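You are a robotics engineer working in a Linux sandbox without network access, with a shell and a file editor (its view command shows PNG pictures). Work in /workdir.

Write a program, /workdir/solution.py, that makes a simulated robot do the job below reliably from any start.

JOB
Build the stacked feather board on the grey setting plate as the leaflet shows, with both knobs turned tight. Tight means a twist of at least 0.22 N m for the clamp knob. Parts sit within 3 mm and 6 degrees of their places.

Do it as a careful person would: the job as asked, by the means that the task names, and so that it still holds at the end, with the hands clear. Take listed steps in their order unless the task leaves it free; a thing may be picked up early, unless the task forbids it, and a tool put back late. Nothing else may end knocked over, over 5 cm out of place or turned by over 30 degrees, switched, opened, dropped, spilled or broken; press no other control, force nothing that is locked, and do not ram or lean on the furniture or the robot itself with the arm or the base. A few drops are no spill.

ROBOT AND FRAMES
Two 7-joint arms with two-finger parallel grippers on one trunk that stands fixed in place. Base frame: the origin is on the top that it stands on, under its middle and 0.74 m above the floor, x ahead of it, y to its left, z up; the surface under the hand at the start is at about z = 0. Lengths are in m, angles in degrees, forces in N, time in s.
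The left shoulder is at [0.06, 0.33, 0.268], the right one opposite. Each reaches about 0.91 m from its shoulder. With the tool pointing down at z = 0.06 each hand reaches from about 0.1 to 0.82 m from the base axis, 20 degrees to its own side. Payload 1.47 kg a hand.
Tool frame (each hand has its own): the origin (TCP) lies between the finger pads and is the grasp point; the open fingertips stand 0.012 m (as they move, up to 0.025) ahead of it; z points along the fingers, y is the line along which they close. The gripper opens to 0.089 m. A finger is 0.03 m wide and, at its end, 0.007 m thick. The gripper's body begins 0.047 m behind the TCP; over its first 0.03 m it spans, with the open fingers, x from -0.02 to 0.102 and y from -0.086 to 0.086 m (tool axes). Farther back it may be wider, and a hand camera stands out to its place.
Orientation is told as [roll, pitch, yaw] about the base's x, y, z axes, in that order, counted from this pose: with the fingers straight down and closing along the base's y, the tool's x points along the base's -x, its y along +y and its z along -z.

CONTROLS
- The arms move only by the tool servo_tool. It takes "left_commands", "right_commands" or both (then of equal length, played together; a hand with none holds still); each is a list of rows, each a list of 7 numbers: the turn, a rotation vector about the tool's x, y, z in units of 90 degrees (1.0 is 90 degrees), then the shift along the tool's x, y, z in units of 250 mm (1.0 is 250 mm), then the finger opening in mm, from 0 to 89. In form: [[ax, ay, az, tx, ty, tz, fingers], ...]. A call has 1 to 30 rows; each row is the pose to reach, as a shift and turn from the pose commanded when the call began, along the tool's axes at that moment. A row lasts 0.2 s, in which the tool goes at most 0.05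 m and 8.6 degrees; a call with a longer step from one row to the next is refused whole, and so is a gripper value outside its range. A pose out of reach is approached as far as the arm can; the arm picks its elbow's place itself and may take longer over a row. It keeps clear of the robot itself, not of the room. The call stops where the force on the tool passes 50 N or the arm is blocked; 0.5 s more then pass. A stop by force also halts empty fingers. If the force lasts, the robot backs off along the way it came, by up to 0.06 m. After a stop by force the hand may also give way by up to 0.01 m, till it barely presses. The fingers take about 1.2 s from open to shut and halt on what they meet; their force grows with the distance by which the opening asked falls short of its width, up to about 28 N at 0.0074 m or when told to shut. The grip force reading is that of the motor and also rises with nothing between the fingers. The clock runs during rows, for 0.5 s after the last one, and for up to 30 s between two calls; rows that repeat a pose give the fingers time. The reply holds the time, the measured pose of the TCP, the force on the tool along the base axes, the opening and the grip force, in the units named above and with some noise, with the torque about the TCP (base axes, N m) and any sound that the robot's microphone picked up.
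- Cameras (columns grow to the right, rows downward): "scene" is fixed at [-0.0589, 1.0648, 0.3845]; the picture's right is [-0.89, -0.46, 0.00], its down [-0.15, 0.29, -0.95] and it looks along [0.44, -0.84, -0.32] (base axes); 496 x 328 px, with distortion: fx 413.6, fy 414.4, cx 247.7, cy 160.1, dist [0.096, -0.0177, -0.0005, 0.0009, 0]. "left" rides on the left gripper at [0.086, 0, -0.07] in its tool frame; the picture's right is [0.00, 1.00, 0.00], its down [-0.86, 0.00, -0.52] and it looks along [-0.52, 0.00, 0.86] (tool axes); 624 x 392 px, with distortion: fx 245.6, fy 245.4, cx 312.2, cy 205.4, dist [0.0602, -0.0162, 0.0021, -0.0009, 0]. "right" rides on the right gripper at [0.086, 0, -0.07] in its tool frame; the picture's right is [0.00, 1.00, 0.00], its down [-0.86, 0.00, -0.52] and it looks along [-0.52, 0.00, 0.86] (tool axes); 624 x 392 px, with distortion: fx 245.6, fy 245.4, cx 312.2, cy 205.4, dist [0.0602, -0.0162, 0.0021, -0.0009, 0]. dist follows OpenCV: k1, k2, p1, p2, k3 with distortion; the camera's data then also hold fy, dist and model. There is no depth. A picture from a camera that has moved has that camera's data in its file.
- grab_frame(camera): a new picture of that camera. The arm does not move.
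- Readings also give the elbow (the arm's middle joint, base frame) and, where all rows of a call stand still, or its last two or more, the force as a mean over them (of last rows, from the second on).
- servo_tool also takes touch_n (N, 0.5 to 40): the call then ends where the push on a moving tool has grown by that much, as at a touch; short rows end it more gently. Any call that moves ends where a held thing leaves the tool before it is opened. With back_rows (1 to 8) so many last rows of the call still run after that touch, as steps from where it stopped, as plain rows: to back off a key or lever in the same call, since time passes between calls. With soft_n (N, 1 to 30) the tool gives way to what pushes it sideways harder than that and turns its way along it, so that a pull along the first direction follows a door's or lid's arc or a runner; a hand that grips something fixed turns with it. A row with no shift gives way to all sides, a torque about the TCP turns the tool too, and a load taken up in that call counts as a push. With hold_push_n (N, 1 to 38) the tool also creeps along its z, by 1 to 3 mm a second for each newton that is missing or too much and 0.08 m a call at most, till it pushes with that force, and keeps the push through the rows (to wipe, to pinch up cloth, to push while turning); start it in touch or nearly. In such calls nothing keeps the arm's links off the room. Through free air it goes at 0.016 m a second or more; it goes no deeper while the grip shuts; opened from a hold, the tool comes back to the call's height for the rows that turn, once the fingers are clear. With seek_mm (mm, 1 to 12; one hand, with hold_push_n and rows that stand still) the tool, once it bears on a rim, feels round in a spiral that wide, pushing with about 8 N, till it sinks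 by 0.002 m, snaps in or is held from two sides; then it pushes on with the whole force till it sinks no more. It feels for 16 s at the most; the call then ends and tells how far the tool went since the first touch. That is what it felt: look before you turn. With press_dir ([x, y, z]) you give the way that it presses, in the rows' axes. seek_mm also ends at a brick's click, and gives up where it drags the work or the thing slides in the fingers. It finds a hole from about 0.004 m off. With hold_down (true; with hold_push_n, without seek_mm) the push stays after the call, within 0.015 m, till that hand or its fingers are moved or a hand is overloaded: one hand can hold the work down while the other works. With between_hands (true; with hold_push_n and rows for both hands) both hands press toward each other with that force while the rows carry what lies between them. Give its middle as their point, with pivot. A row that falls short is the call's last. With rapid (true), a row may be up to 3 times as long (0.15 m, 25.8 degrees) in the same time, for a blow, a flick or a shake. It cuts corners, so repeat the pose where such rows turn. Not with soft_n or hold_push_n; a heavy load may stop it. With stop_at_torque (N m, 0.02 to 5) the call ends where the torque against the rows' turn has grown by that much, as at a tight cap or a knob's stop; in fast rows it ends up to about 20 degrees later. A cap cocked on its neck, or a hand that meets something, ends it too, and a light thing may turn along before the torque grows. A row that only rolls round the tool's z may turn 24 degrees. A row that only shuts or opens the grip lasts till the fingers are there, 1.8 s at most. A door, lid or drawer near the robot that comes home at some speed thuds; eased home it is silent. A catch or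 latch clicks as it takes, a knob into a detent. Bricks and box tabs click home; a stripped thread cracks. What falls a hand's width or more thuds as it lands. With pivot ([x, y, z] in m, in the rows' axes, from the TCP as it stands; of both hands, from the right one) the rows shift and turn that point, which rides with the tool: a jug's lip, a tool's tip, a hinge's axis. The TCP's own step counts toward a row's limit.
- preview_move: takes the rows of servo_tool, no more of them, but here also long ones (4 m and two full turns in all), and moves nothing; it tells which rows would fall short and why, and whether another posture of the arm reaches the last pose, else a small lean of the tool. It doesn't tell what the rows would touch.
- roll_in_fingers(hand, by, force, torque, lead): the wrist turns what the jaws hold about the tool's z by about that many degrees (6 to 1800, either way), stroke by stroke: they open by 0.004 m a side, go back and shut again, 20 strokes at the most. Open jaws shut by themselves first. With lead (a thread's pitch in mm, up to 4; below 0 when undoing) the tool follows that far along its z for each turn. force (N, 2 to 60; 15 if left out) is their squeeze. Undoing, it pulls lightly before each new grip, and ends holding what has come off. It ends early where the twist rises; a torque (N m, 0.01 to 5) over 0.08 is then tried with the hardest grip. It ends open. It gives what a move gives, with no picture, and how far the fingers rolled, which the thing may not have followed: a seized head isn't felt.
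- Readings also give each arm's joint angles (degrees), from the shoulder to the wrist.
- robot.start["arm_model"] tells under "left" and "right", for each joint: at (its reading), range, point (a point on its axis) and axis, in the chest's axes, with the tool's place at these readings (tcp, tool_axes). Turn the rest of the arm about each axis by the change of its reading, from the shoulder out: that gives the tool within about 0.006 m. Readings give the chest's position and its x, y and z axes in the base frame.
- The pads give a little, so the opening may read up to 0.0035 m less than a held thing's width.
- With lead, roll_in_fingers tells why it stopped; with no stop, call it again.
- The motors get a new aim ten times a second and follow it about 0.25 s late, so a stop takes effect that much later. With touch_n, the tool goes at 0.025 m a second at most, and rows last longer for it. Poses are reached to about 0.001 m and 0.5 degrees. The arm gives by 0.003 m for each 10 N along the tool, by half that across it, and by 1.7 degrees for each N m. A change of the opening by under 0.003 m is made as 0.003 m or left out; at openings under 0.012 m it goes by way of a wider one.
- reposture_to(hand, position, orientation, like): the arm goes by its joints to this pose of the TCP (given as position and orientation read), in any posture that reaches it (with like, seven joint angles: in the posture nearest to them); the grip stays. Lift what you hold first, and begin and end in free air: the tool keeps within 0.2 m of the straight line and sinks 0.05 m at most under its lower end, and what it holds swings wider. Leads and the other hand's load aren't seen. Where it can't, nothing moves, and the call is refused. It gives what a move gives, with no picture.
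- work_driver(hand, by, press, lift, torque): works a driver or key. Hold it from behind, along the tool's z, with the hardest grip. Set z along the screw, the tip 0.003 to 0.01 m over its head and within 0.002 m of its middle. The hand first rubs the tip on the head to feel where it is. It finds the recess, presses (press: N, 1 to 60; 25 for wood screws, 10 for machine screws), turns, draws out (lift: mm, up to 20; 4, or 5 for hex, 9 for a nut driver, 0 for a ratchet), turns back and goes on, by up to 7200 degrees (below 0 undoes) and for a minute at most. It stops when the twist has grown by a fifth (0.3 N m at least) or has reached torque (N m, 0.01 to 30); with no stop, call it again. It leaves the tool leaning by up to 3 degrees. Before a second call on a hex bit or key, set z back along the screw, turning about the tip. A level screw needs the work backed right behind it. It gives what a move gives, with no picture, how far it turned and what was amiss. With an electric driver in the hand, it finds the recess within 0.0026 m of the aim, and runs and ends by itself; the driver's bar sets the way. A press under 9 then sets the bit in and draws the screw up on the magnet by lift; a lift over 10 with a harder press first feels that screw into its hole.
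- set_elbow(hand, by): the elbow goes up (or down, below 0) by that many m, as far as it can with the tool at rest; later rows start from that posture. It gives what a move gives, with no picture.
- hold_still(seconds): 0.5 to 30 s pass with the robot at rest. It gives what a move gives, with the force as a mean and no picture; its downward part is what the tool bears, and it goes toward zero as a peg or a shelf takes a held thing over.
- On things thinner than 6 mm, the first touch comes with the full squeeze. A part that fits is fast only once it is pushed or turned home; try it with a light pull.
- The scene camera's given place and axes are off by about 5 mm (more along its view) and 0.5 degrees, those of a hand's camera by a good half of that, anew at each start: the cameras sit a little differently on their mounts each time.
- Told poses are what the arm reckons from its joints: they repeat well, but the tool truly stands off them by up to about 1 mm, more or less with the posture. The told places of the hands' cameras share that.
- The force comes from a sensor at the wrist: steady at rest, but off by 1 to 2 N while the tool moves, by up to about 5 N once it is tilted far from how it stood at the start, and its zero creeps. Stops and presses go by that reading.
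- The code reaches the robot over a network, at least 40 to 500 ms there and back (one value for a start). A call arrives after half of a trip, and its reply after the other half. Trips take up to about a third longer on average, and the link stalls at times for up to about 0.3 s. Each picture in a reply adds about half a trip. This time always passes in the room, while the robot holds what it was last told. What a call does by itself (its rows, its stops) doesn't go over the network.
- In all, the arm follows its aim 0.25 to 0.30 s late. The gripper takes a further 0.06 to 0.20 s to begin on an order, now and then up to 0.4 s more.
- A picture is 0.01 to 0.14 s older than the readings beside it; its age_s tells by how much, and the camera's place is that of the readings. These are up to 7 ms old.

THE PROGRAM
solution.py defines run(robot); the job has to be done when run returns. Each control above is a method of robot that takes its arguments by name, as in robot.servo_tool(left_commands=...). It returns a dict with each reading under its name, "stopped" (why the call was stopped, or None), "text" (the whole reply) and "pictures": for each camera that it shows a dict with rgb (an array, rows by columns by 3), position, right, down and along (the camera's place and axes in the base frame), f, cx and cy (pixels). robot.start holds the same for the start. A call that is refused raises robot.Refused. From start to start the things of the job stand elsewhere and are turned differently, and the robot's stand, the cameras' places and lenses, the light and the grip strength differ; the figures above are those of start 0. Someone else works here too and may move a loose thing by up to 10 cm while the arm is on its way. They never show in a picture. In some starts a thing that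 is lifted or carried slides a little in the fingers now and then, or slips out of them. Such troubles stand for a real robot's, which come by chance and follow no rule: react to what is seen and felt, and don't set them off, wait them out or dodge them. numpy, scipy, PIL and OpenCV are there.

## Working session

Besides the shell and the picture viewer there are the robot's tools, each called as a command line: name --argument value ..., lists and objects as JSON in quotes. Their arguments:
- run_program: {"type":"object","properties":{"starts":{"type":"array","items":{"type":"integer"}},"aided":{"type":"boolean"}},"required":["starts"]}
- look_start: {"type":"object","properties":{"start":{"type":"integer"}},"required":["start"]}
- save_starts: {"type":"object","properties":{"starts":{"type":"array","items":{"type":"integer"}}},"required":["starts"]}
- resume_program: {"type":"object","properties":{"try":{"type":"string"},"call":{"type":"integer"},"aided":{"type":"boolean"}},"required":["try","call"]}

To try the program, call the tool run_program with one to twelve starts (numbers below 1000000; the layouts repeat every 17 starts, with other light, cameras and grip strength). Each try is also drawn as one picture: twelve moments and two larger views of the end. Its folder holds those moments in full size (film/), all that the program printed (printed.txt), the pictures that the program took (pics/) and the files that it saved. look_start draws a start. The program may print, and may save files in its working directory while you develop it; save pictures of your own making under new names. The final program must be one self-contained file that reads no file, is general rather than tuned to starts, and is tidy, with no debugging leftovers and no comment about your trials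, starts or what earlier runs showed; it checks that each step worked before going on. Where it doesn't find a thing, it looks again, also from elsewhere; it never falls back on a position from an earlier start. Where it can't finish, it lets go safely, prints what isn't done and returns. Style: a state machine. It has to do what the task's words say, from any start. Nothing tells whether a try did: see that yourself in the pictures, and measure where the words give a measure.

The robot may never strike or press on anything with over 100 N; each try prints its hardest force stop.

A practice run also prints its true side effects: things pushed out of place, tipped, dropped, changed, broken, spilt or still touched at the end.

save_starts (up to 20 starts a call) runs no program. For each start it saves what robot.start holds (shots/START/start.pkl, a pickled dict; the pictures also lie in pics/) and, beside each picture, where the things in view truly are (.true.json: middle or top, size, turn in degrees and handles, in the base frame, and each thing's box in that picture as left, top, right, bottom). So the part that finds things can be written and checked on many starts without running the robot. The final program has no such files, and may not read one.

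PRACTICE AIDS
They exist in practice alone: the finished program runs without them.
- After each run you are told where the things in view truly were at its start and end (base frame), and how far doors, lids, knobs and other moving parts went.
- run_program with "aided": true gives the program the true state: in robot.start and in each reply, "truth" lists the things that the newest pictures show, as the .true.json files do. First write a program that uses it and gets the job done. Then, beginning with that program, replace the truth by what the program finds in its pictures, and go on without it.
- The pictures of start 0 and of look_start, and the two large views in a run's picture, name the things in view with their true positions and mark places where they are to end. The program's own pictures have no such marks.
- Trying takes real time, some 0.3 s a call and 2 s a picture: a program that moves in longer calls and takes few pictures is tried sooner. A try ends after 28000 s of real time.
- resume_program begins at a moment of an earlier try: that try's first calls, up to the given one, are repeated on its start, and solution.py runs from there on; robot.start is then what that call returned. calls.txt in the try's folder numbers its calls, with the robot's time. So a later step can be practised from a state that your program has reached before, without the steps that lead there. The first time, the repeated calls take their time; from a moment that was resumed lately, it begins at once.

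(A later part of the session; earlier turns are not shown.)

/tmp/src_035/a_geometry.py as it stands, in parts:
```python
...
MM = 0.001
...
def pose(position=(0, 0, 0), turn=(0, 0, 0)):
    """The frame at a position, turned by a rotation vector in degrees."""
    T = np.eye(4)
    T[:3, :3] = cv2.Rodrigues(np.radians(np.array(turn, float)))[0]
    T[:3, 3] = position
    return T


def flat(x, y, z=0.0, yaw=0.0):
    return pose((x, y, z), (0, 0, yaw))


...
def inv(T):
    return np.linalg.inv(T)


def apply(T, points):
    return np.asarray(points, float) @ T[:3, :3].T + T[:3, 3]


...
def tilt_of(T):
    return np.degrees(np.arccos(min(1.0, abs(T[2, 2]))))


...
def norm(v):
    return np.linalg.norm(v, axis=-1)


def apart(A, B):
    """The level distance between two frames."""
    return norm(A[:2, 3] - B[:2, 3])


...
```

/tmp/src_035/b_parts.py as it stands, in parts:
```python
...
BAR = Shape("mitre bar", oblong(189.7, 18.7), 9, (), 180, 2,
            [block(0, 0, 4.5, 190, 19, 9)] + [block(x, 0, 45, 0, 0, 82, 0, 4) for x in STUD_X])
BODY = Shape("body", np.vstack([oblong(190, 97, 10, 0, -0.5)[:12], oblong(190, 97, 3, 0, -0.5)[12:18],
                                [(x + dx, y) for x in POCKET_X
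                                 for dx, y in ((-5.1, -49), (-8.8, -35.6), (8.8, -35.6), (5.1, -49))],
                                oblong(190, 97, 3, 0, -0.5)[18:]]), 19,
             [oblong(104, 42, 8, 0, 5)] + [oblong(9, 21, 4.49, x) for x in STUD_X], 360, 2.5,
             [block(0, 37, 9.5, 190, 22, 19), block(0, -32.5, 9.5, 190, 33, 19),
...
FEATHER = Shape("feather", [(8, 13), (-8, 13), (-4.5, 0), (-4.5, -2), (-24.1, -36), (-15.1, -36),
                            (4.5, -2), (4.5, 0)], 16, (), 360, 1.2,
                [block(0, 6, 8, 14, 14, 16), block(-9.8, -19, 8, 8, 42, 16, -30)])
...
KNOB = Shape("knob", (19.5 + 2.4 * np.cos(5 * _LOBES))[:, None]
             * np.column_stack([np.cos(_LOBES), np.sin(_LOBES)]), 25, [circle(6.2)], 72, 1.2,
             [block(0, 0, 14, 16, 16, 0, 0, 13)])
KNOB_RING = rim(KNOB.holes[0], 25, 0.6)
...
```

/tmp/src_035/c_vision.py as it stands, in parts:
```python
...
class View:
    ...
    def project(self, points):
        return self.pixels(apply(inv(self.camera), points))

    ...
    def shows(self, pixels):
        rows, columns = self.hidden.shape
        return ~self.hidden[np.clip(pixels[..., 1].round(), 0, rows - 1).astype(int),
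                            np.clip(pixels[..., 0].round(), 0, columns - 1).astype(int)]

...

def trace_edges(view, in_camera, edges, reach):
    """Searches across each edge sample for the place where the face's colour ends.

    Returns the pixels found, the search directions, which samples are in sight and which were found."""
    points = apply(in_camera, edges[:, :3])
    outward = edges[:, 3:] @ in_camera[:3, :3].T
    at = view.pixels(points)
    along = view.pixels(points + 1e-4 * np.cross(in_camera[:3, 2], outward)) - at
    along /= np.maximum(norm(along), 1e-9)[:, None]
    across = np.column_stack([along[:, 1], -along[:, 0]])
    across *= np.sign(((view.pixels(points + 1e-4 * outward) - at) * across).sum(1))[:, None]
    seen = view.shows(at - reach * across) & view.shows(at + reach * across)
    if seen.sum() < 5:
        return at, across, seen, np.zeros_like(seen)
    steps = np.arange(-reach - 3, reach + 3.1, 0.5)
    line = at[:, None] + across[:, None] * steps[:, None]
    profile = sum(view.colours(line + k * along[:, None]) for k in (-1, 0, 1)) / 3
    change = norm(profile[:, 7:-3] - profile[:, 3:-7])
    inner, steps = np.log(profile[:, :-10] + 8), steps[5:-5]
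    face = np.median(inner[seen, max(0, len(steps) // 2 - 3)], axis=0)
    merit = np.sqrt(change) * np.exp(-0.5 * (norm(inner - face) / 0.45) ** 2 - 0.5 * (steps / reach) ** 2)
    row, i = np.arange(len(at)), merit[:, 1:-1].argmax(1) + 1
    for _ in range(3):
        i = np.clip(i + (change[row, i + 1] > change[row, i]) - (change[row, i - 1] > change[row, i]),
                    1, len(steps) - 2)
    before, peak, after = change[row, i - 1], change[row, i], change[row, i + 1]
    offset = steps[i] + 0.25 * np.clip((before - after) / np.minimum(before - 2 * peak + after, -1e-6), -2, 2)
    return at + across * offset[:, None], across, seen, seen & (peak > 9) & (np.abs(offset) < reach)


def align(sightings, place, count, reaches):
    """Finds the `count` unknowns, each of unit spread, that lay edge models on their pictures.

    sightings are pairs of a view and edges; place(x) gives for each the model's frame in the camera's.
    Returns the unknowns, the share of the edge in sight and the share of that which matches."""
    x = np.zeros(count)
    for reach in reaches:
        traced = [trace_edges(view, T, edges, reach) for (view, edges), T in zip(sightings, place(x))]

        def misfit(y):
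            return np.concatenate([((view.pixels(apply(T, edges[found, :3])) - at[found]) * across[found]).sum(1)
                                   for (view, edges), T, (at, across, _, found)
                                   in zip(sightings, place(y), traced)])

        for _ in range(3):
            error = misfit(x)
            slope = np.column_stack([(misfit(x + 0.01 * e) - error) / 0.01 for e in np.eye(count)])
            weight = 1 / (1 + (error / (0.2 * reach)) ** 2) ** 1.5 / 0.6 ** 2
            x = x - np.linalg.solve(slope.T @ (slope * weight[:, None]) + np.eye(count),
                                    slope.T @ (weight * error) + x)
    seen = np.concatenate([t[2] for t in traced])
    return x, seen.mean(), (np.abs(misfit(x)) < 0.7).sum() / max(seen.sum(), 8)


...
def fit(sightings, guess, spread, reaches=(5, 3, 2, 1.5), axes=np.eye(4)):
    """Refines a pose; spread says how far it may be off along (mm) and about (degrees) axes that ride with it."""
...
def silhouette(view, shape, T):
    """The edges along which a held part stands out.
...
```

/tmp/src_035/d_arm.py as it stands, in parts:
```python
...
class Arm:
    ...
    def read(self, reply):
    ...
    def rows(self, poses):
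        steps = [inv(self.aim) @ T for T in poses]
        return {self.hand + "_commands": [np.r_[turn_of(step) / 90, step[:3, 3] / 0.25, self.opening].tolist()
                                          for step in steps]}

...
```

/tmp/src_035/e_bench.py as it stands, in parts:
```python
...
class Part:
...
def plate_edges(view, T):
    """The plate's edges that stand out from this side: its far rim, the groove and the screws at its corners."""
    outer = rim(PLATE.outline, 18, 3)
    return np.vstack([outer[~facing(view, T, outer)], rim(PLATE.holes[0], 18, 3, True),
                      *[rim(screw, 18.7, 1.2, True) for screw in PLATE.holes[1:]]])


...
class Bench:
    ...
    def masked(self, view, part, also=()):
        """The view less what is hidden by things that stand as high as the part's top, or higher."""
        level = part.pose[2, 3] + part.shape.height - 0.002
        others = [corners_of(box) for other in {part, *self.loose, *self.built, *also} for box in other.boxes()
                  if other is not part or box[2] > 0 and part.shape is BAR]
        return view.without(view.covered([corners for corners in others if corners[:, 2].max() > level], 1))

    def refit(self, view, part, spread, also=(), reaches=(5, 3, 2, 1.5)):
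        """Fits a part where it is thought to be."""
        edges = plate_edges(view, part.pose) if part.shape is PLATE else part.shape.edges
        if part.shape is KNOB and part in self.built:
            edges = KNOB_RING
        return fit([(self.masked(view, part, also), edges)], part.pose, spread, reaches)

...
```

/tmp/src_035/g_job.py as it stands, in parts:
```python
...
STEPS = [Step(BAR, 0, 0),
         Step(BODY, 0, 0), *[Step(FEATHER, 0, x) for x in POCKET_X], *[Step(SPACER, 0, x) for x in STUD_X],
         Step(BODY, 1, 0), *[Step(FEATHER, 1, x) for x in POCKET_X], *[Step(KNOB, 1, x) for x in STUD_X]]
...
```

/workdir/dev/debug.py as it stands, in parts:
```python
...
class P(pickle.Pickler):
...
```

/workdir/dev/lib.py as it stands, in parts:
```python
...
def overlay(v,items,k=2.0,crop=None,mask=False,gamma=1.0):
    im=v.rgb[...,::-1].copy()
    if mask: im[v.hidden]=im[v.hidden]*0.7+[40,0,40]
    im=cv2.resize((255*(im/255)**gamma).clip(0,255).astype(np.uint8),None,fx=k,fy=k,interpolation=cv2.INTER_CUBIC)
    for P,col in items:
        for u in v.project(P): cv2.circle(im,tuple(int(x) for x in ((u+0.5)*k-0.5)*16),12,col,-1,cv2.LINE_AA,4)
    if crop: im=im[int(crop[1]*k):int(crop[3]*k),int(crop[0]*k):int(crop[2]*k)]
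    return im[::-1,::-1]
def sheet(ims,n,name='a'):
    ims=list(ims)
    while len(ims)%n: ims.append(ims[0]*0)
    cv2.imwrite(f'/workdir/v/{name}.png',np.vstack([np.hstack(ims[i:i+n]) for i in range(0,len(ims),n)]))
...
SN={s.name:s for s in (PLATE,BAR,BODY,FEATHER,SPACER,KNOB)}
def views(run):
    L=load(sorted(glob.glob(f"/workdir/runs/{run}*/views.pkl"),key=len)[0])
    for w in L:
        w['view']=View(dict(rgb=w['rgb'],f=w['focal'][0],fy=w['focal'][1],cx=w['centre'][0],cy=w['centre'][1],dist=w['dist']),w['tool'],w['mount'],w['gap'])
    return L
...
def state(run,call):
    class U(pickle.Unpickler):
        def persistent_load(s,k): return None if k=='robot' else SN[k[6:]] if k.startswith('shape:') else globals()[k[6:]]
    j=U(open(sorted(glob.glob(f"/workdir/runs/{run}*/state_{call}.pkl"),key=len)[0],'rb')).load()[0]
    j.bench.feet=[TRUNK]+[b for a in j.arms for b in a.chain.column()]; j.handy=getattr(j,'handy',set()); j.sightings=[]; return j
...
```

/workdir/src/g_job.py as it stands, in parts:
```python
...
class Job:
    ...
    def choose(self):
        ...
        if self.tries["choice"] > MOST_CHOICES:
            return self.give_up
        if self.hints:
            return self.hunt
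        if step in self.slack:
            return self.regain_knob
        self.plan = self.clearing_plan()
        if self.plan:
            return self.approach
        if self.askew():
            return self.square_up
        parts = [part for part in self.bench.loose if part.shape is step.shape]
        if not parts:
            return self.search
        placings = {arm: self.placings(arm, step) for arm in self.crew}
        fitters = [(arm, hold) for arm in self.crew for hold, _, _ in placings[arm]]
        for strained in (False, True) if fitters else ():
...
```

```bash
cd /workdir/dev; export OMP_NUM_THREADS=1; python x27.py; cat > x28.py <<'E'
# robustness of the plate fit in check/lineup views against small errors of the tool's pose
from lib import *
import os
rng=np.random.default_rng(1); rows=[]
for run in sorted(glob.glob('/workdir/runs/03[56]_start*')):
    r=os.path.basename(run); L=views(r)
    c=sorted(int(f.split('_')[-1][:-4]) for f in glob.glob(run+'/state_*.pkl'))[0]; B=state(r,c).bench
    for w in L:
        if w['tag']=='check' and w['step'] in (1,2,4,7,8,9,10,12,15,16,-1) or w['tag']=='lineup' and STEPS[w['step']].shape is not FEATHER:
            B.built=[Part(SN[n],T) for n,T in w['built']]; B.loose=[Part(SN[n],T) for n,T in w['loose']]
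            v=w['view']; t0=v.tool; out=[]
            v.tool=flat(*rng.normal(size=3)*0.0005)@t0
            m=B.masked(v,B.plate); e=plate_edges(v,B.plate.pose)
            for re in ((5,3,2,1.5),(3,2,2,1.5)):
                f=fit([(m,e)],B.plate.pose,(1.5,1.5,1.5,0,0,0.4),re)
                d=(B.plate.pose@inv(f.pose)@v.tool)[:3,3]-t0[:3,3]
                out+=[*d*1000,f.seen,f.match]
            rows.append((r,w['tag'],w['step'],w['call'],out))
pickle.dump(rows,open('/tmp/x28.pkl','wb'))
A=np.array([r[4] for r in rows]); diff=norm(A[:,:2]-A[:,5:7])
print(len(A),'diff pct',np.percentile(diff,[50,90,99]),'match',np.percentile(A[:,4],[1,10,50]),'seen',np.percentile(A[:,3],[1,10,50]))
for r,d in zip(rows,diff):
    if d>0.5: print(r[:4],np.round(r[4],2))
E
time python x28.py
```

```text
tool change [-1.127 -0.911 -0.925] [ 0.024  0.018 -0.016]
[-1.318 -0.638 -0.379] (np.float64(0.4820627802690583), np.float64(0.8232558139534883))
[-1.325 -0.635 -0.374] (np.float64(0.4820627802690583), np.float64(0.8232558139534883))
[-1.162 -0.606 -0.272] (np.float64(0.4820627802690583), np.float64(0.7906976744186046))
bar [0. 0. 0.] (np.float64(0.0), np.float64(0.0))
bar [-1.418 -0.458  0.   ] (np.float64(0.9291338582677166), np.float64(1.0))
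bar [-2.757  0.272  0.   ] (np.float64(0.9330708661417323), np.float64(1.0))
[ 1.067 -0.971 -0.886] (np.float64(0.484304932735426), np.float64(0.7268518518518519))
[-1.181 -0.939 -0.747] (np.float64(0.484304932735426), np.float64(0.7777777777777778))
422 diff pct [0.003 0.074 1.044] match [0.    0.625 0.9  ] seen [0.003 0.086 0.256]
('035_start2', 'lineup', 0, 40) [-0.3  -1.1   0.17  0.41  0.9  -0.23 -0.47  0.16  0.41  0.76]
('035_start2', 'lineup', 1, 67) [ 0.75 -0.97 -3.26  0.23  0.56 -0.25  0.13  0.9   0.23  0.6 ]
('035_start27', 'lineup', 0, 43) [-0.29  0.1   0.59  0.41  0.86  0.74 -1.03 -1.73  0.41  0.32]
('035_start27', 'check', 1, 52) [-0.    0.01 -0.01  0.48  0.94 -0.    1.07 -0.01  0.48  0.83]
('035_start29', 'check', 1, 90) [-0.01  0.01 -0.01  0.46  0.89 -0.05  0.64 -0.22  0.46  0.84]
('035_start29', 'lineup', 7, 259) [-0.49 -0.09 -0.02  0.31  0.67  0.15  0.1   1.02  0.31  0.88]
('035_start35', 'lineup', 0, 75) [-0.27 -0.16 -1.36  0.41  0.73 -0.23 -0.7  -1.3   0.41  0.58]
('035_start37', 'lineup', 7, 231) [-0.52 -0.01 -0.07  0.32  0.6   0.14  0.23  0.97  0.32  0.85]
('036_start38', 'lineup', 8, 366) [-1.81 -1.14 -2.39  0.25  0.9  -0.43 -0.01 -0.31  0.26  0.68]
('036_start40', 'lineup', 0, 91) [ 0.52 -0.5   0.33  0.4   0.83  0.   -0.07 -0.32  0.4   0.73]
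('036_start40', 'lineup', 0, 145) [ 0.38 -0.66  0.33  0.41  0.88 -0.16 -0.21 -0.33  0.4   0.72]
('036_start40', 'check', 1, 156) [-0.02 -0.04 -0.07  0.47  0.92  0.04 -0.88  0.13  0.48  0.87]
('036_start41', 'lineup', 7, 354) [-0.18 -0.77  0.32  0.36  0.67  0.43 -0.47  1.23  0.35  0.84]
('036_start42', 'lineup', 1, 75) [-1.    0.19 -2.52  0.22  0.43 -0.03  0.06  0.06  0.22  0.71]
('036_start43', 'lineup', 0, 60) [ 0.15 -0.53  0.2   0.41  0.92  0.14  0.06  0.19  0.41  0.72]
('036_start44', 'lineup', 0, 43) [-0.88 -0.49  0.41  0.41  0.78 -0.28 -0.43  1.23  0.41  0.59]
('036_start46', 'lineup', 16, 640) [ 1.11 -0.28 -0.07  0.11  0.81  1.14  1.24 -0.89  0.1   0.78]
('036_start49', 'lineup', 0, 51) [-0.27 -0.4  -0.1   0.41  0.71  0.16 -0.05  0.5   0.41  0.74]
real	0m21.373s
user	0m15.070s
sys	0m3.854s
```

```bash
cd /workdir/dev; export OMP_NUM_THREADS=1; cat > x29.py <<'E'
# chroma weight in the tracer: agreement between wide and narrow reach, all kinds of fits
from lib import *
import os,lib,inspect
src=open('/workdir/src/c_vision.py').read()
a=src.index('def trace_edges'); b=src.index('def align')
code=src[a:b].replace("norm(inner - face)","norm((inner - face) + CH[0] * ((inner - face) - (inner - face).mean(-1, keepdims=True)))")
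lib.CH=[0]; exec(code,lib.__dict__)
cases=[]
for run in sorted(glob.glob('/workdir/runs/03[56]_start*')):
    r=os.path.basename(run); L=views(r)
    c=sorted(int(f.split('_')[-1][:-4]) for f in glob.glob(run+'/state_*.pkl'))[0]; B=state(r,c).bench
    for w in L:
        if w['tag']=='check' and w['step'] in (1,2,8,9,10,12,15,16,-1) or w['tag']=='lineup' and STEPS[w['step']].shape is not FEATHER:
            B.built=[Part(SN[n],T) for n,T in w['built']]; B.loose=[Part(SN[n],T) for n,T in w['loose']]
            v=w['view']; m=B.masked(v,B.plate); m.rgb=m.rgb.astype(np.uint8); cases.append((r,w['tag'],w['step'],w['call'],m,B.plate.pose))
for ch in (0,1,2,3):
    lib.CH[0]=ch; rng=np.random.default_rng(1); A=[]
    for *k,m,P in cases:
        m=copy.copy(m); m.rgb=m.rgb.astype(np.float32); t0=m.tool; out=[]
        for re in ((5,3,2,1.5),(3,2,2,1.5)):
            m.tool=flat(*rng.normal(size=3)*0.0005)@t0
            f=fit([(m,plate_edges(m,P))],P,(1.5,1.5,1.5,0,0,0.4),re)
            out+=[*((P@inv(f.pose)@m.tool)[:3,3]-t0[:3,3])*1000,f.seen,f.match]
        A.append(out)
    A=np.array(A); ok=A[:,3]>0.15; diff=norm(A[:,:2]-A[:,5:7])
    print(ch,ok.sum(),'diff>0.5:',(diff[ok]>0.5).sum(),'diff>1',(diff[ok]>1).sum(),'match',np.percentile(A[ok,4],[1,10,50]),np.percentile(A[ok,9],[1,10,50]),'shift>1.5',(norm(A[ok,:2])>1.5).sum(),(norm(A[ok,5:7])>1.5).sum())
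    if ch in(0,2):
        for c,a,d,o in zip(cases,A,diff,ok):
            if o and (d>0.8 or norm(a[:2])>1.5): print('   ',c[:4],a.round(2))
E
time python x29.py
```

```text
0 254 diff>0.5: 25 diff>1 10 match [0.497 0.663 0.908] [0.542 0.655 0.906] shift>1.5 4 0
    ('035_start13', 'lineup', 8, 280) [-1.57 -1.6  -2.25  0.24  0.91 -0.22 -0.55 -0.32  0.25  0.67]
    ('035_start2', 'lineup', 1, 67) [ 1.58 -0.65 -2.99  0.24  0.82 -0.28  0.16  0.99  0.23  0.6 ]
    ('035_start32', 'lineup', 1, 79) [-0.2   0.22  1.32  0.2   0.5   0.45  1.28  0.    0.22  0.4 ]
    ('035_start37', 'lineup', 7, 231) [-0.68 -0.09 -0.28  0.32  0.58  0.14  0.22  0.96  0.32  0.86]
    ('035_start8', 'lineup', 0, 51) [-0.06  0.1  -0.1   0.41  0.92 -0.07 -1.2  -0.1   0.41  0.63]
    ('036_start38', 'lineup', 8, 366) [-1.79 -1.1  -2.32  0.25  0.88 -0.42  0.   -0.29  0.26  0.68]
    ('036_start40', 'lineup', 0, 111) [ 0.41 -0.36  0.42  0.34  0.94 -0.73 -0.14 -1.01  0.34  0.62]
    ('036_start41', 'lineup', 8, 434) [-1.12 -1.64 -1.77  0.27  0.78  0.1  -0.56  0.18  0.28  0.72]
    ('036_start43', 'lineup', 0, 60) [ 0.15 -0.53  0.2   0.41  0.92 -0.91 -0.45 -1.21  0.41  0.72]
    ('036_start47', 'lineup', 0, 77) [ 0.5  -1.16  0.44  0.42  0.82  0.49  0.15  0.44  0.43  0.63]
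    ('036_start49', 'lineup', 1, 133) [-1.15  0.59  0.08  0.2   0.59 -1.17 -0.62  0.23  0.2   0.58]
1 254 diff>0.5: 21 diff>1 8 match [0.543 0.662 0.914] [0.542 0.674 0.908] shift>1.5 4 0
2 254 diff>0.5: 20 diff>1 9 match [0.56  0.669 0.91 ] [0.542 0.674 0.908] shift>1.5 4 0
    ('035_start13', 'lineup', 8, 280) [-1.55 -1.59 -2.23  0.24  0.91 -0.22 -0.56 -0.33  0.25  0.67]
    ('035_start2', 'lineup', 1, 67) [ 1.58 -0.61 -2.99  0.24  0.83 -0.29  0.16  1.02  0.23  0.61]
    ('035_start32', 'lineup', 1, 79) [-0.2   0.22  1.32  0.2   0.5   0.46  1.3  -0.01  0.22  0.4 ]
    ('035_start32', 'lineup', 7, 238) [-0.04 -0.07 -0.63  0.31  0.6   0.83  0.24  0.71  0.31  0.86]
    ('036_start38', 'lineup', 8, 366) [-1.77 -1.08 -2.3   0.25  0.86 -0.42  0.   -0.28  0.26  0.68]
    ('036_start41', 'lineup', 0, 51) [ 1.15 -0.23  0.93  0.35  0.95  0.09 -0.17 -0.61  0.41  0.65]
    ('036_start41', 'lineup', 8, 434) [-1.11 -1.63 -1.75  0.27  0.77  0.06 -0.6   0.11  0.28  0.72]
    ('036_start43', 'lineup', 0, 60) [ 0.15 -0.53  0.2   0.41  0.92 -0.9  -0.45 -1.21  0.41  0.72]
    ('036_start47', 'lineup', 0, 77) [ 0.51 -1.17  0.45  0.42  0.81  0.5   0.08  0.44  0.43  0.62]
    ('036_start49', 'lineup', 1, 133) [-1.15  0.59  0.09  0.2   0.59 -1.17 -0.62  0.23  0.2   0.58]
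3 253 diff>0.5: 18 diff>1 8 match [0.566 0.702 0.915] [0.568 0.687 0.912] shift>1.5 4 0
real	0m50.526s
user	0m46.164s
sys	0m2.641s
```

```bash
cd /workdir; grep -A9 -E "^   \(0, 78.0\) +spacer" runs/035_start13/log.txt runs/036_start38/log.txt runs/036_start41/log.txt | grep -E "base|enter|check|spacer" | cut -c1-190; grep -A9 -E "^   \(0, 0\) +body" runs/035_start2/log.txt | cut -c1-170| head -12; cd dev;  cat > x30.py <<'E'
from lib import *
ims=[]
for r,call in (('036_start38',366),('035_start2',67)):
    w=[w for w in views(r) if w['call']==call][0]
    c=sorted(int(f.split('_')[-1][:-4]) for f in glob.glob('/workdir/runs/'+r+'/state_*.pkl'))[0]; B=state(r,c).bench
    B.built=[Part(SN[n],T) for n,T in w['built']]; B.loose=[Part(SN[n],T) for n,T in w['loose']]
    v=w['view']; m=B.masked(v,B.plate); P=B.plate.pose; e=plate_edges(v,P)
    it=[]
    for re,col in (((5,3,2,1.5),(0,0,255)),((3,2,2,1.5),(0,255,0))):
        f=fit([(m,e)],P,(1.5,1.5,1.5,0,0,0.4),re); print((inv(P)@f.pose)[:3,3]*1000,f[1:])
        it.append((apply(f.pose,e[:,:3]),col))
    u=v.project(apply(P,e[:,:3])); u=u[m.shows(u)]; print(u.min(0),u.max(0))
    ims.append(overlay(m,it,2.6,None,mask=True,gamma=0.8))
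sheet(ims[:1],1,'a'); sheet(ims[1:],1,'b')
E
python x30.py
```

```text
runs/035_start13/log.txt:   (0, 78.0)  spacer [326.  -6.] right [ 51.  -5.   0. 133.   0.  52.  -9.] gap 26 lean 0 0  
runs/035_start13/log.txt-   base [-1.49  1.54  2.08] -0.0 0.25 0.89   held [ 1.72 -0.84] 0.53 0.63
runs/035_start13/log.txt-   enter (0, 0) [-0.51 -0.05 -4.7 ] [0.  0.2 0.1] False
runs/035_start13/log.txt-   check body [ 1.55 -1.85] 0.2 0.44 0.73   check spacer [ 1.16 -0.02] -0.0 0.52 1.00
runs/036_start38/log.txt:   (0, 78.0)  spacer [439.  20.] right [ 43.  12.   0. 112.  -0.  56.  43.] gap 20 lean 0 0  
runs/036_start38/log.txt-   base [-1.02  1.62  2.24] 0.1 0.25 0.88   held [1.85 0.32] 0.52 0.52
runs/036_start38/log.txt-   enter (0, 0) [-0.16 -0.24 -3.9 ] [-0.2  0.  -0.1] False
runs/036_start38/log.txt-   check body [ 0.61 -1.95] -0.6 0.46 0.68   check spacer [-0.25 -0.39] -0.0 0.48 0.93
runs/036_start41/log.txt:   (0, 78.0)  spacer [ 158. -161.] left [ 79.   9.   0. 116.   0.  55.  19.] gap 17 lean 0 0  
runs/036_start41/log.txt-DROP spacer (0, 78.0) 0.89 [ 0.   -0.1   0.17]
runs/036_start41/log.txt:   (0, 78.0)  spacer [439.  20.] right [ 43.  12.   0. 112.  -0.  56.  73.] gap 8 lean 0 0  
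runs/036_start41/log.txt-   base [-1.53  1.13  1.57] -0.1 0.27 0.76   held [ 1.19 -1.11] 0.54 0.55
runs/036_start41/log.txt-   enter (0, 0) [-0.21  0.01 -3.7 ] [ 0.  -0.3  0.1] False
runs/036_start41/log.txt-   check body [ 0.5  -1.58] 0.0 0.48 0.74   check spacer [ 0.73 -0.56] -0.0 0.49 1.00
   (0, 0)  body [392. 674.] left [ -49.    1.    0.  126.    0.   53. -136.] gap 41 lean 0 0  
   close [0.31 0.03] -0.0 0.84 0.80
   gap 32.8 33 True [-0.37  0.02  0.21]
   base [ 0.06  0.17 -0.68] -0.0 0.23 0.56   held [ 0.45 -0.35] 0.64 0.57
   enter (0, 0) [ 0.01  0.09 -4.2 ] [0.2 0.  0.1] False
   check body [-0.19 -0.69] 0.1 0.85 0.94
[choose call 75 t 147]
   (0, -56.0)  feather [349. 127.] left [ 31. -19.   0. 146.   0.  53. -85.] gap 36 lean 0 0  
   close [0.31 0.08] -1.0 1.00 0.86
   gap 8.0 7.8 True [ 0.02 -0.03  0.04]
[-1.09   1.658  2.355] (np.float64(0.25112107623318386), np.float64(0.8928571428571429))
[0.061 0.296 0.228] (np.float64(0.2556053811659193), np.float64(0.6929824561403509))
[47.125  5.941] [385.172 234.838]
[-1.231 -0.798  3.066] (np.float64(0.23318385650224216), np.float64(0.5480769230769231))
[ 0.172  0.302 -1.039] (np.float64(0.23542600896860988), np.float64(0.6))
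[160.633   3.325] [393.241 252.531]
```

View /workdir/v/a.png

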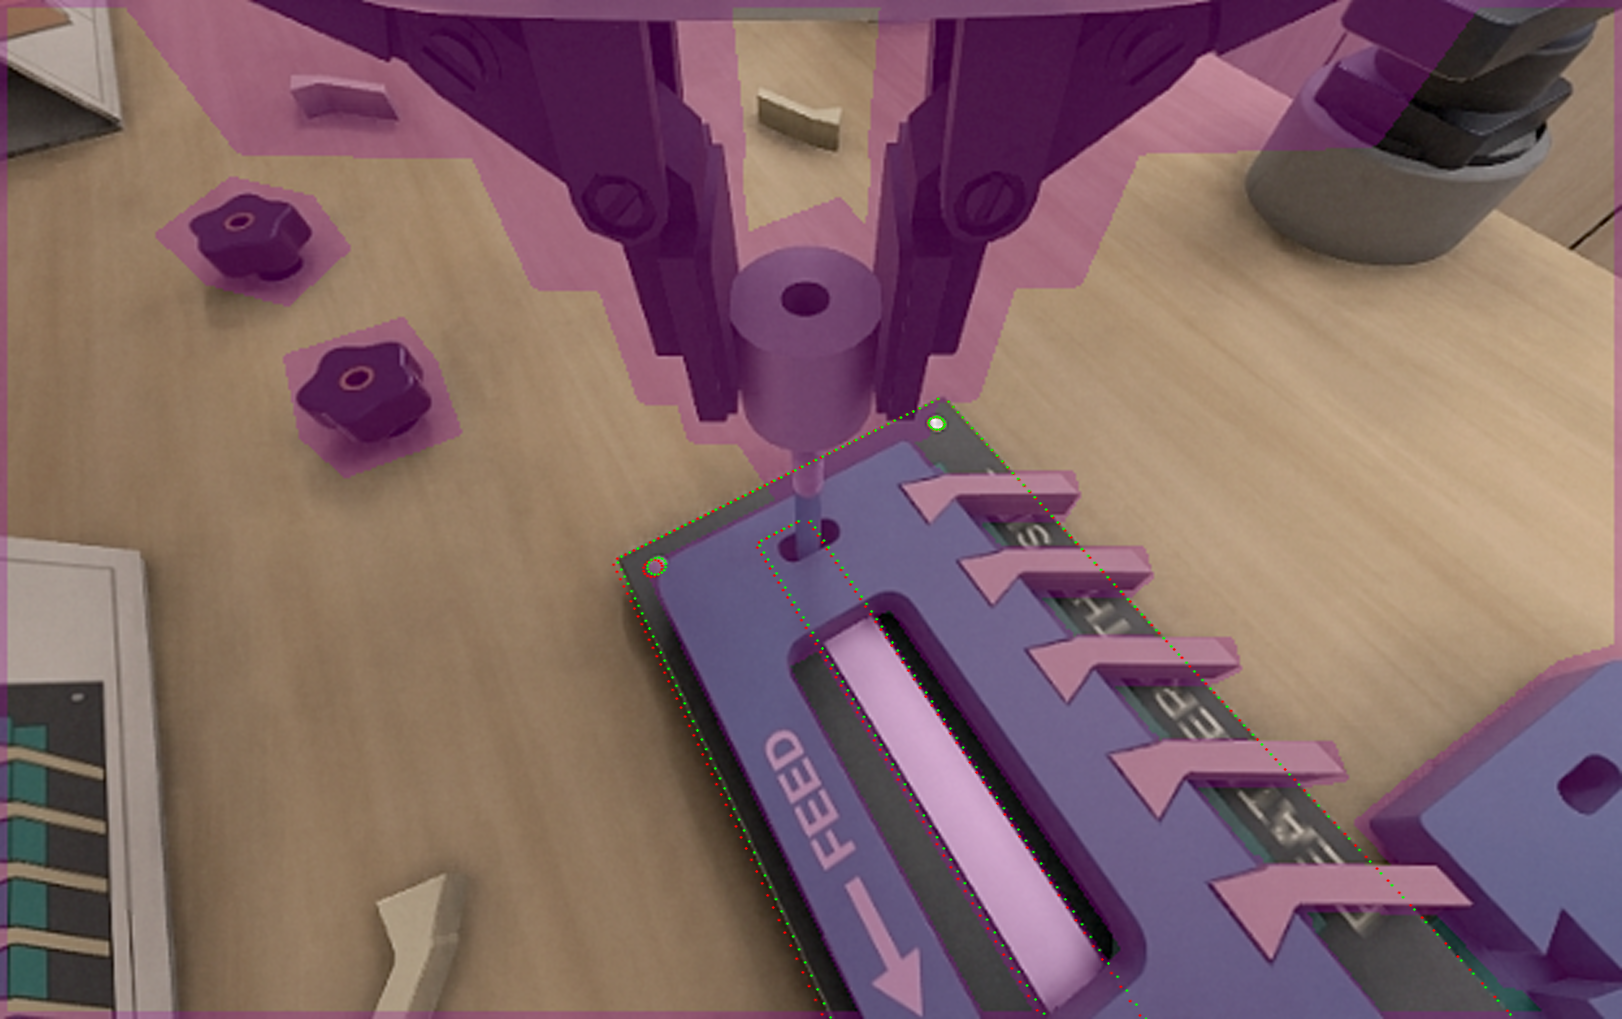

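```bash
cd /workdir/dev; export OMP_NUM_THREADS=1; cat > x29.py <<'E'
from lib import *
import os,lib,inspect
src=open('/workdir/src/c_vision.py').read()
a=src.index('def trace_edges'); b=src.index('def align')
code=src[a:b].replace("    merit =","""    unlike = norm(inner - face)
    if CH[0] is not None:
        k=len(steps)//2+CH[0]
        unlike[:, k:] = np.maximum.accumulate(unlike[:, k:], axis=1)
    merit =""").replace("norm(inner - face) / 0.45","unlike / 0.45")
lib.CH=[0]; exec(code,lib.__dict__)
cases=[]
for run in sorted(glob.glob('/workdir/runs/03[56]_start*')):
    r=os.path.basename(run); L=views(r)
    c=sorted(int(f.split('_')[-1][:-4]) for f in glob.glob(run+'/state_*.pkl'))[0]; B=state(r,c).bench
    for w in L:
        if w['tag']=='check' and w['step'] in (1,2,8,9,10,12,15,16,-1) or w['tag']=='lineup' and STEPS[w['step']].shape is not FEATHER or r=='036_start47' and w['tag']=='recover' and w['call']<64:
            B.built=[Part(SN[n],T) for n,T in w['built']]; B.loose=[Part(SN[n],T) for n,T in w['loose']]
            v=w['view']; m=B.masked(v,B.plate); m.rgb=m.rgb.astype(np.uint8); cases.append((r,w['tag'],w['step'],w['call'],m,B.plate.pose))
for ch in (None,0,-3):
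    lib.CH[0]=ch; rng=np.random.default_rng(1); A=[]
    for *k,m,P in cases:
        m=copy.copy(m); m.rgb=m.rgb.astype(np.float32); t0=m.tool; out=[]
        for re in ((5,3,2,1.5),(5,3,2,1.5)):
            m.tool=flat(*rng.normal(size=3)*0.0005)@t0
            f=fit([(m,plate_edges(m,P))],P,(1.5,1.5,1.5,0,0,0.4),re)
            out+=[*((P@inv(f.pose)@m.tool)[:3,3]-t0[:3,3])*1000,f.seen,f.match]
        A.append(out)
    A=np.array(A); ok=A[:,3]>0.15; diff=norm(A[:,:2]-A[:,5:7])
    print(ch,ok.sum(),'diff>0.5:',(diff[ok]>0.5).sum(),'diff>1',(diff[ok]>1).sum(),'match',np.percentile(A[ok,4],[1,10,50]),np.percentile(A[ok,9],[1,10,50]),'shift>1.5',(norm(A[ok,:2])>1.5).sum(),(norm(A[ok,5:7])>1.5).sum())
    for c,a,d,o in zip(cases,A,diff,ok):
        if o and (d>0.8 or norm(a[:2])>1.5 or norm(a[5:7])>1.5 or c[0]=='036_start47' and c[1]=='check'): print('   ',c[:4],a.round(2))
E
time python x29.py
```

```text
None 254 diff>0.5: 14 diff>1 5 match [0.497 0.663 0.908] [0.52  0.659 0.907] shift>1.5 4 3
    ('035_start13', 'lineup', 8, 280) [-1.57 -1.6  -2.25  0.24  0.91 -1.56 -1.6  -2.24  0.24  0.9 ]
    ('035_start2', 'lineup', 1, 67) [ 1.58 -0.65 -2.99  0.24  0.82  0.75 -0.95 -3.18  0.23  0.54]
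    ('035_start35', 'lineup', 1, 99) [ 0.57 -0.28  1.57  0.21  0.49 -1.05 -0.37 -2.48  0.21  0.25]
    ('036_start38', 'lineup', 8, 366) [-1.79 -1.1  -2.32  0.25  0.88 -1.81 -1.13 -2.37  0.25  0.9 ]
    ('036_start40', 'lineup', 0, 84) [-0.57  0.1  -0.88  0.41  0.66  0.48 -0.31  0.46  0.41  0.84]
    ('036_start41', 'lineup', 0, 51) [ 0.7  -0.26  0.27  0.35  0.68 -0.12 -0.2  -0.93  0.41  0.64]
    ('036_start41', 'lineup', 8, 434) [-1.12 -1.64 -1.77  0.27  0.78 -1.11 -1.63 -1.76  0.27  0.78]
    ('036_start43', 'lineup', 0, 60) [ 0.15 -0.53  0.2   0.41  0.92 -0.9  -0.45 -1.2   0.41  0.73]
    ('036_start47', 'lineup', 0, 77) [ 0.5  -1.16  0.44  0.42  0.82  0.49 -0.04  0.44  0.43  0.64]
    ('036_start47', 'check', 1, 89) [0.03 0.1  0.07 0.5  0.71 0.02 0.09 0.05 0.5  0.71]
    ('036_start49', 'lineup', 1, 133) [-1.15  0.59  0.08  0.2   0.59 -1.17 -0.62  0.23  0.2   0.58]
0 254 diff>0.5: 14 diff>1 7 match [0.536 0.742 0.925] [0.542 0.722 0.924] shift>1.5 1 0
    ('035_start2', 'lineup', 1, 67) [ 1.58 -0.6  -2.98  0.24  0.82  1.02 -0.88 -2.17  0.24  0.59]
    ('035_start35', 'lineup', 0, 75) [-0.24 -0.15 -1.32  0.41  0.72  0.88 -0.11  0.07  0.41  0.92]
    ('035_start37', 'check', 9, 270) [-0.51 -0.4  -0.85  0.31  0.88  0.7   0.67  1.3   0.31  0.94]
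    ('036_start40', 'lineup', 0, 84) [-0.56  0.1  -0.87  0.41  0.65  0.5  -0.36  0.46  0.41  0.82]
    ('036_start41', 'lineup', 0, 51) [ 1.16 -0.23  0.94  0.35  0.94 -0.12 -0.2  -0.92  0.41  0.64]
    ('036_start43', 'lineup', 0, 60) [ 0.15 -0.53  0.2   0.41  0.92 -0.91 -0.45 -1.21  0.41  0.72]
    ('036_start47', 'lineup', 0, 77) [ 0.5  -1.33  0.45  0.42  0.86  0.5  -0.02  0.44  0.43  0.64]
    ('036_start47', 'check', 1, 89) [0.03 0.1  0.07 0.5  0.71 0.02 0.09 0.05 0.5  0.71]
    ('036_start49', 'lineup', 1, 133) [-1.15  0.59  0.09  0.2   0.59 -1.17 -0.62  0.23  0.2   0.58]
-3 254 diff>0.5: 12 diff>1 6 match [0.539 0.785 0.926] [0.542 0.735 0.924] shift>1.5 6 3
    ('035_start13', 'check', 9, 288) [2.4  1.87 3.9  0.3  0.95 2.4  1.87 3.9  0.3  0.95]
    ('035_start2', 'lineup', 1, 67) [ 1.58 -0.6  -2.98  0.24  0.82  1.02 -0.88 -2.17  0.24  0.59]
    ('035_start28', 'check', 9, 296) [1.19 1.01 2.09 0.31 0.96 1.08 0.94 1.94 0.32 0.95]
    ('036_start38', 'check', 9, 374) [1.24 0.95 2.01 0.28 0.8  2.52 2.03 4.24 0.33 0.88]
    ('036_start41', 'check', 9, 445) [2.45 2.08 4.26 0.33 0.87 1.28 1.06 2.17 0.3  0.83]
    ('036_start43', 'lineup', 0, 60) [ 0.15 -0.53  0.2   0.41  0.92 -0.9  -0.45 -1.21  0.41  0.72]
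    ('036_start45', 'check', 9, 367) [ 1.39  1.28  2.5   0.32  0.9   0.01  0.01 -0.01  0.31  0.8 ]
    ('036_start47', 'lineup', 0, 77) [ 0.5  -1.36  0.46  0.42  0.86  0.5  -0.06  0.44  0.43  0.64]
    ('036_start47', 'check', 1, 89) [0.03 0.1  0.07 0.5  0.71 0.02 0.09 0.05 0.5  0.71]
    ('036_start49', 'lineup', 1, 133) [-1.15  0.59  0.09  0.2   0.59 -1.17 -0.62  0.23  0.2   0.58]
real	0m40.262s
user	0m35.050s
sys	0m3.070s
```

```bash
cd /workdir/dev; export OMP_NUM_THREADS=1; cat > x31.py <<'E'
# regression of the cumulative tracer on the other kinds of fits
from lib import *
import os,lib,inspect
src=open('/workdir/src/c_vision.py').read()
a=src.index('def trace_edges'); b=src.index('def align')
code=src[a:b].replace("    merit =","""    unlike = norm(inner - face)
    if CH[0] is not None:
        k=max(0,len(steps)//2+CH[0])
        unlike[:, k:] = np.maximum.accumulate(unlike[:, k:], axis=1)
    merit =""").replace("norm(inner - face) / 0.45","unlike / 0.45")
lib.CH=[0]; exec(code,lib.__dict__)
R=collections.defaultdict(list); rng=np.random.default_rng(0)
for run in sorted(glob.glob('/workdir/runs/03[56]_start*')):
    r=os.path.basename(run); L=views(r)
    c=sorted(int(f.split('_')[-1][:-4]) for f in glob.glob(run+'/state_*.pkl'))[0]; B=state(r,c).bench
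    for w in L:
        B.built=[Part(SN[n],T) for n,T in w['built']]; B.loose=[Part(SN[n],T) for n,T in w['loose']]; v=w['view']; jobs=[]
        if w['tag'] in('close','check','approach'):
            sh=SN[w['shape']]; P=[p for p in B.loose+B.built if p.shape is sh and norm(p.pose[:3,3]-w['held'][:3,3])<0.005]
            if not P or tilt_of(w['held'])>1: continue
            p=P[0]; m=B.masked(v,p); e=KNOB_RING if sh is KNOB and p in B.built else sh.edges
            s=1.5 if w['tag']=='approach' else 0.7
            g=w['held']@flat(*rng.normal(size=2)*s*MM,0,rng.normal()*(0.4 if sh.radius>.05 else 1.5)*s)
            jobs.append((w['tag']+' '+sh.name,[(m,e)],g,w['held'],dict(spread=(3,3,0,0,0,4 if sh.period else 0),reaches=(7,5,3,2,1.5) if s>1 else (5,3,2,1.5))))
        if w['tag']=='lineup':
            st=STEPS[w['step']]; sh=st.shape; p=Part(sh,w['held']); B.loose=[q for q in B.loose if norm(q.pose[:3,3]-p.pose[:3,3])>0.01]
            g=w['held']@inv(w['in_hand'])@pose((rng.normal()*MM,rng.normal()*0.3*MM,0))@w['in_hand']; m=B.masked(v,p)
            jobs.append(('held '+sh.name,[(m,e) for e in silhouette(v,sh,g)],g,w['held'],dict(spread=(3,1,0,0,0,0),reaches=(12,8,5,3,2.5),axes=inv(w['in_hand']))))
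            if sh is FEATHER:
                b=[q for q in B.built if q.shape is BODY][st.tier]; B.loose.append(p)
                jobs.append(('base body',[(B.masked(v,b),BODY.edges)],w['base']@flat(*rng.normal(size=2)*0.7*MM),w['base'],dict(spread=(2,2,1.5,0,0,1))))
        if w['tag']=='axis':
            jobs.append(('axis',[(v,KNOB_RING)],w['held']@flat(*rng.normal(size=2)*1*MM),w['held'],dict(spread=(2,2,0,0,0,0),reaches=(9,7,5,3,2))))
        for name,s,g,T,k in jobs:
            out=[]
            for ch in (None,-3):
                lib.CH[0]=ch; f=fit(s,g,**k); out+=[apart(f.pose,T)/MM,f.match,f.seen]
            R[name].append(out)
for n,A in sorted(R.items()):
    A=np.array(A); A=A[A[:,2]>0.25]
    print('%-20s %4d'%(n,len(A)),*['  | d50 %.2f d95 %.2f >1: %2d m5 %.2f m50 %.2f'%(*np.percentile(A[:,k],[50,95]),(A[:,k]>1).sum(),*np.percentile(A[:,k+1],[5,50])) for k in (0,3)])
lib.CH[0]=-3
w=[w for w in views('036_start47') if w['tag']=='check'][0]; v=w['view']; B=state('036_start47',62).bench
B.built=[Part(BAR,w['held'])]; B.loose=[Part(SN[n],T) for n,T in w['loose']]
v.tool=[x for x in views('036_start47') if x['tag']=='recover'][0]['view'].tool
f=B.refit(v,B.plate,(1.5,1.5,1.5,0,0,0.4)); print((inv(B.plate.pose)@f.pose)[:3,3]*1000,f[1:])
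E
time python x31.py
```

```text
approach body          60   | d50 0.46 d95 1.38 >1:  6 m5 0.94 m50 0.99   | d50 0.46 d95 1.46 >1:  6 m5 0.94 m50 0.99
approach feather      329   | d50 0.53 d95 1.37 >1: 39 m5 0.92 m50 0.99   | d50 0.53 d95 1.35 >1: 38 m5 0.92 m50 0.99
approach knob          52   | d50 0.80 d95 1.86 >1: 17 m5 0.38 m50 0.84   | d50 0.80 d95 2.00 >1: 18 m5 0.40 m50 0.83
approach mitre bar     30   | d50 0.64 d95 3.66 >1:  9 m5 0.03 m50 1.00   | d50 0.64 d95 3.65 >1:  9 m5 0.03 m50 1.00
approach spacer        69   | d50 0.44 d95 1.17 >1: 10 m5 0.84 m50 1.00   | d50 0.44 d95 1.17 >1: 10 m5 0.84 m50 1.00
axis                   36   | d50 0.39 d95 0.77 >1:  0 m5 0.55 m50 0.88   | d50 0.40 d95 2.32 >1:  3 m5 0.24 m50 0.88
base body             381   | d50 0.01 d95 2.27 >1: 59 m5 0.38 m50 0.81   | d50 0.01 d95 2.19 >1: 60 m5 0.37 m50 0.80
check body             68   | d50 0.00 d95 0.01 >1:  0 m5 0.81 m50 0.97   | d50 0.00 d95 0.01 >1:  0 m5 0.81 m50 0.97
check feather         218   | d50 0.02 d95 0.06 >1:  0 m5 0.78 m50 0.99   | d50 0.02 d95 0.06 >1:  0 m5 0.78 m50 0.99
check knob             36   | d50 0.26 d95 1.22 >1:  3 m5 0.27 m50 0.54   | d50 0.20 d95 2.62 >1: 10 m5 0.24 m50 0.45
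check mitre bar        24   | d50 0.01 d95 0.01 >1:  0 m5 1.00 m50 1.00   | d50 0.01 d95 0.01 >1:  0 m5 1.00 m50 1.00
check spacer           44   | d50 0.01 d95 0.02 >1:  0 m5 0.90 m50 0.99   | d50 0.01 d95 0.02 >1:  0 m5 0.90 m50 0.99
close body             59   | d50 0.00 d95 0.05 >1:  0 m5 0.64 m50 0.87   | d50 0.00 d95 0.05 >1:  0 m5 0.64 m50 0.87
close feather         319   | d50 0.00 d95 0.03 >1:  2 m5 0.71 m50 0.86   | d50 0.00 d95 0.05 >1:  2 m5 0.71 m50 0.86
close knob             46   | d50 0.04 d95 0.47 >1:  1 m5 0.47 m50 0.61   | d50 0.05 d95 0.72 >1:  2 m5 0.47 m50 0.59
close mitre bar        27   | d50 0.00 d95 0.78 >1:  2 m5 0.95 m50 0.98   | d50 0.00 d95 0.78 >1:  2 m5 0.95 m50 0.98
close spacer           68   | d50 0.00 d95 0.03 >1:  0 m5 0.70 m50 0.98   | d50 0.00 d95 0.03 >1:  0 m5 0.70 m50 0.98
held body              49   | d50 0.00 d95 0.01 >1:  0 m5 0.41 m50 0.61   | d50 0.00 d95 0.02 >1:  0 m5 0.41 m50 0.61
held feather          381   | d50 0.01 d95 0.04 >1:  1 m5 0.66 m50 0.78   | d50 0.01 d95 0.09 >1:  3 m5 0.65 m50 0.78
held knob              44   | d50 0.01 d95 0.04 >1:  0 m5 0.54 m50 1.00   | d50 0.01 d95 0.42 >1:  0 m5 0.49 m50 1.00Traceback (most recent call last):
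  File "/workdir/dev/x31.py", line 41, in <module>
    print('%-20s %4d'%(n,len(A)),*['  | d50 %.2f d95 %.2f >1: %2d m5 %.2f m50 %.2f'%(*np.percentile(A[:,k],[50,95]),(A[:,k]>1).sum(),*np.percentile(A[:,k+1],[5,50])) for k in (0,3)])
                                                                                      ~~~~~~~~~~~~~^^^^^^^^^^^^^^^^
    return _quantile_unchecked(
        a, q, axis, out, overwrite_input, method, keepdims, weights)
    return _ureduce(a,
                    func=_quantile_ureduce_func,
    ...<5 lines>...
                    overwrite_input=overwrite_input,
                    method=method)
    r = func(a, **kwargs)
    result = _quantile(arr,
                       quantiles=q,
    ...<2 lines>...
                       out=out,
                       weights=wgt)
    slices_having_nans = np.isnan(arr[-1, ...])
                                  ~~~^^^^^^^^^
IndexError: index -1 is out of bounds for axis 0 with size 0

real	1m11.661s
user	1m5.017s
sys	0m4.058s
```

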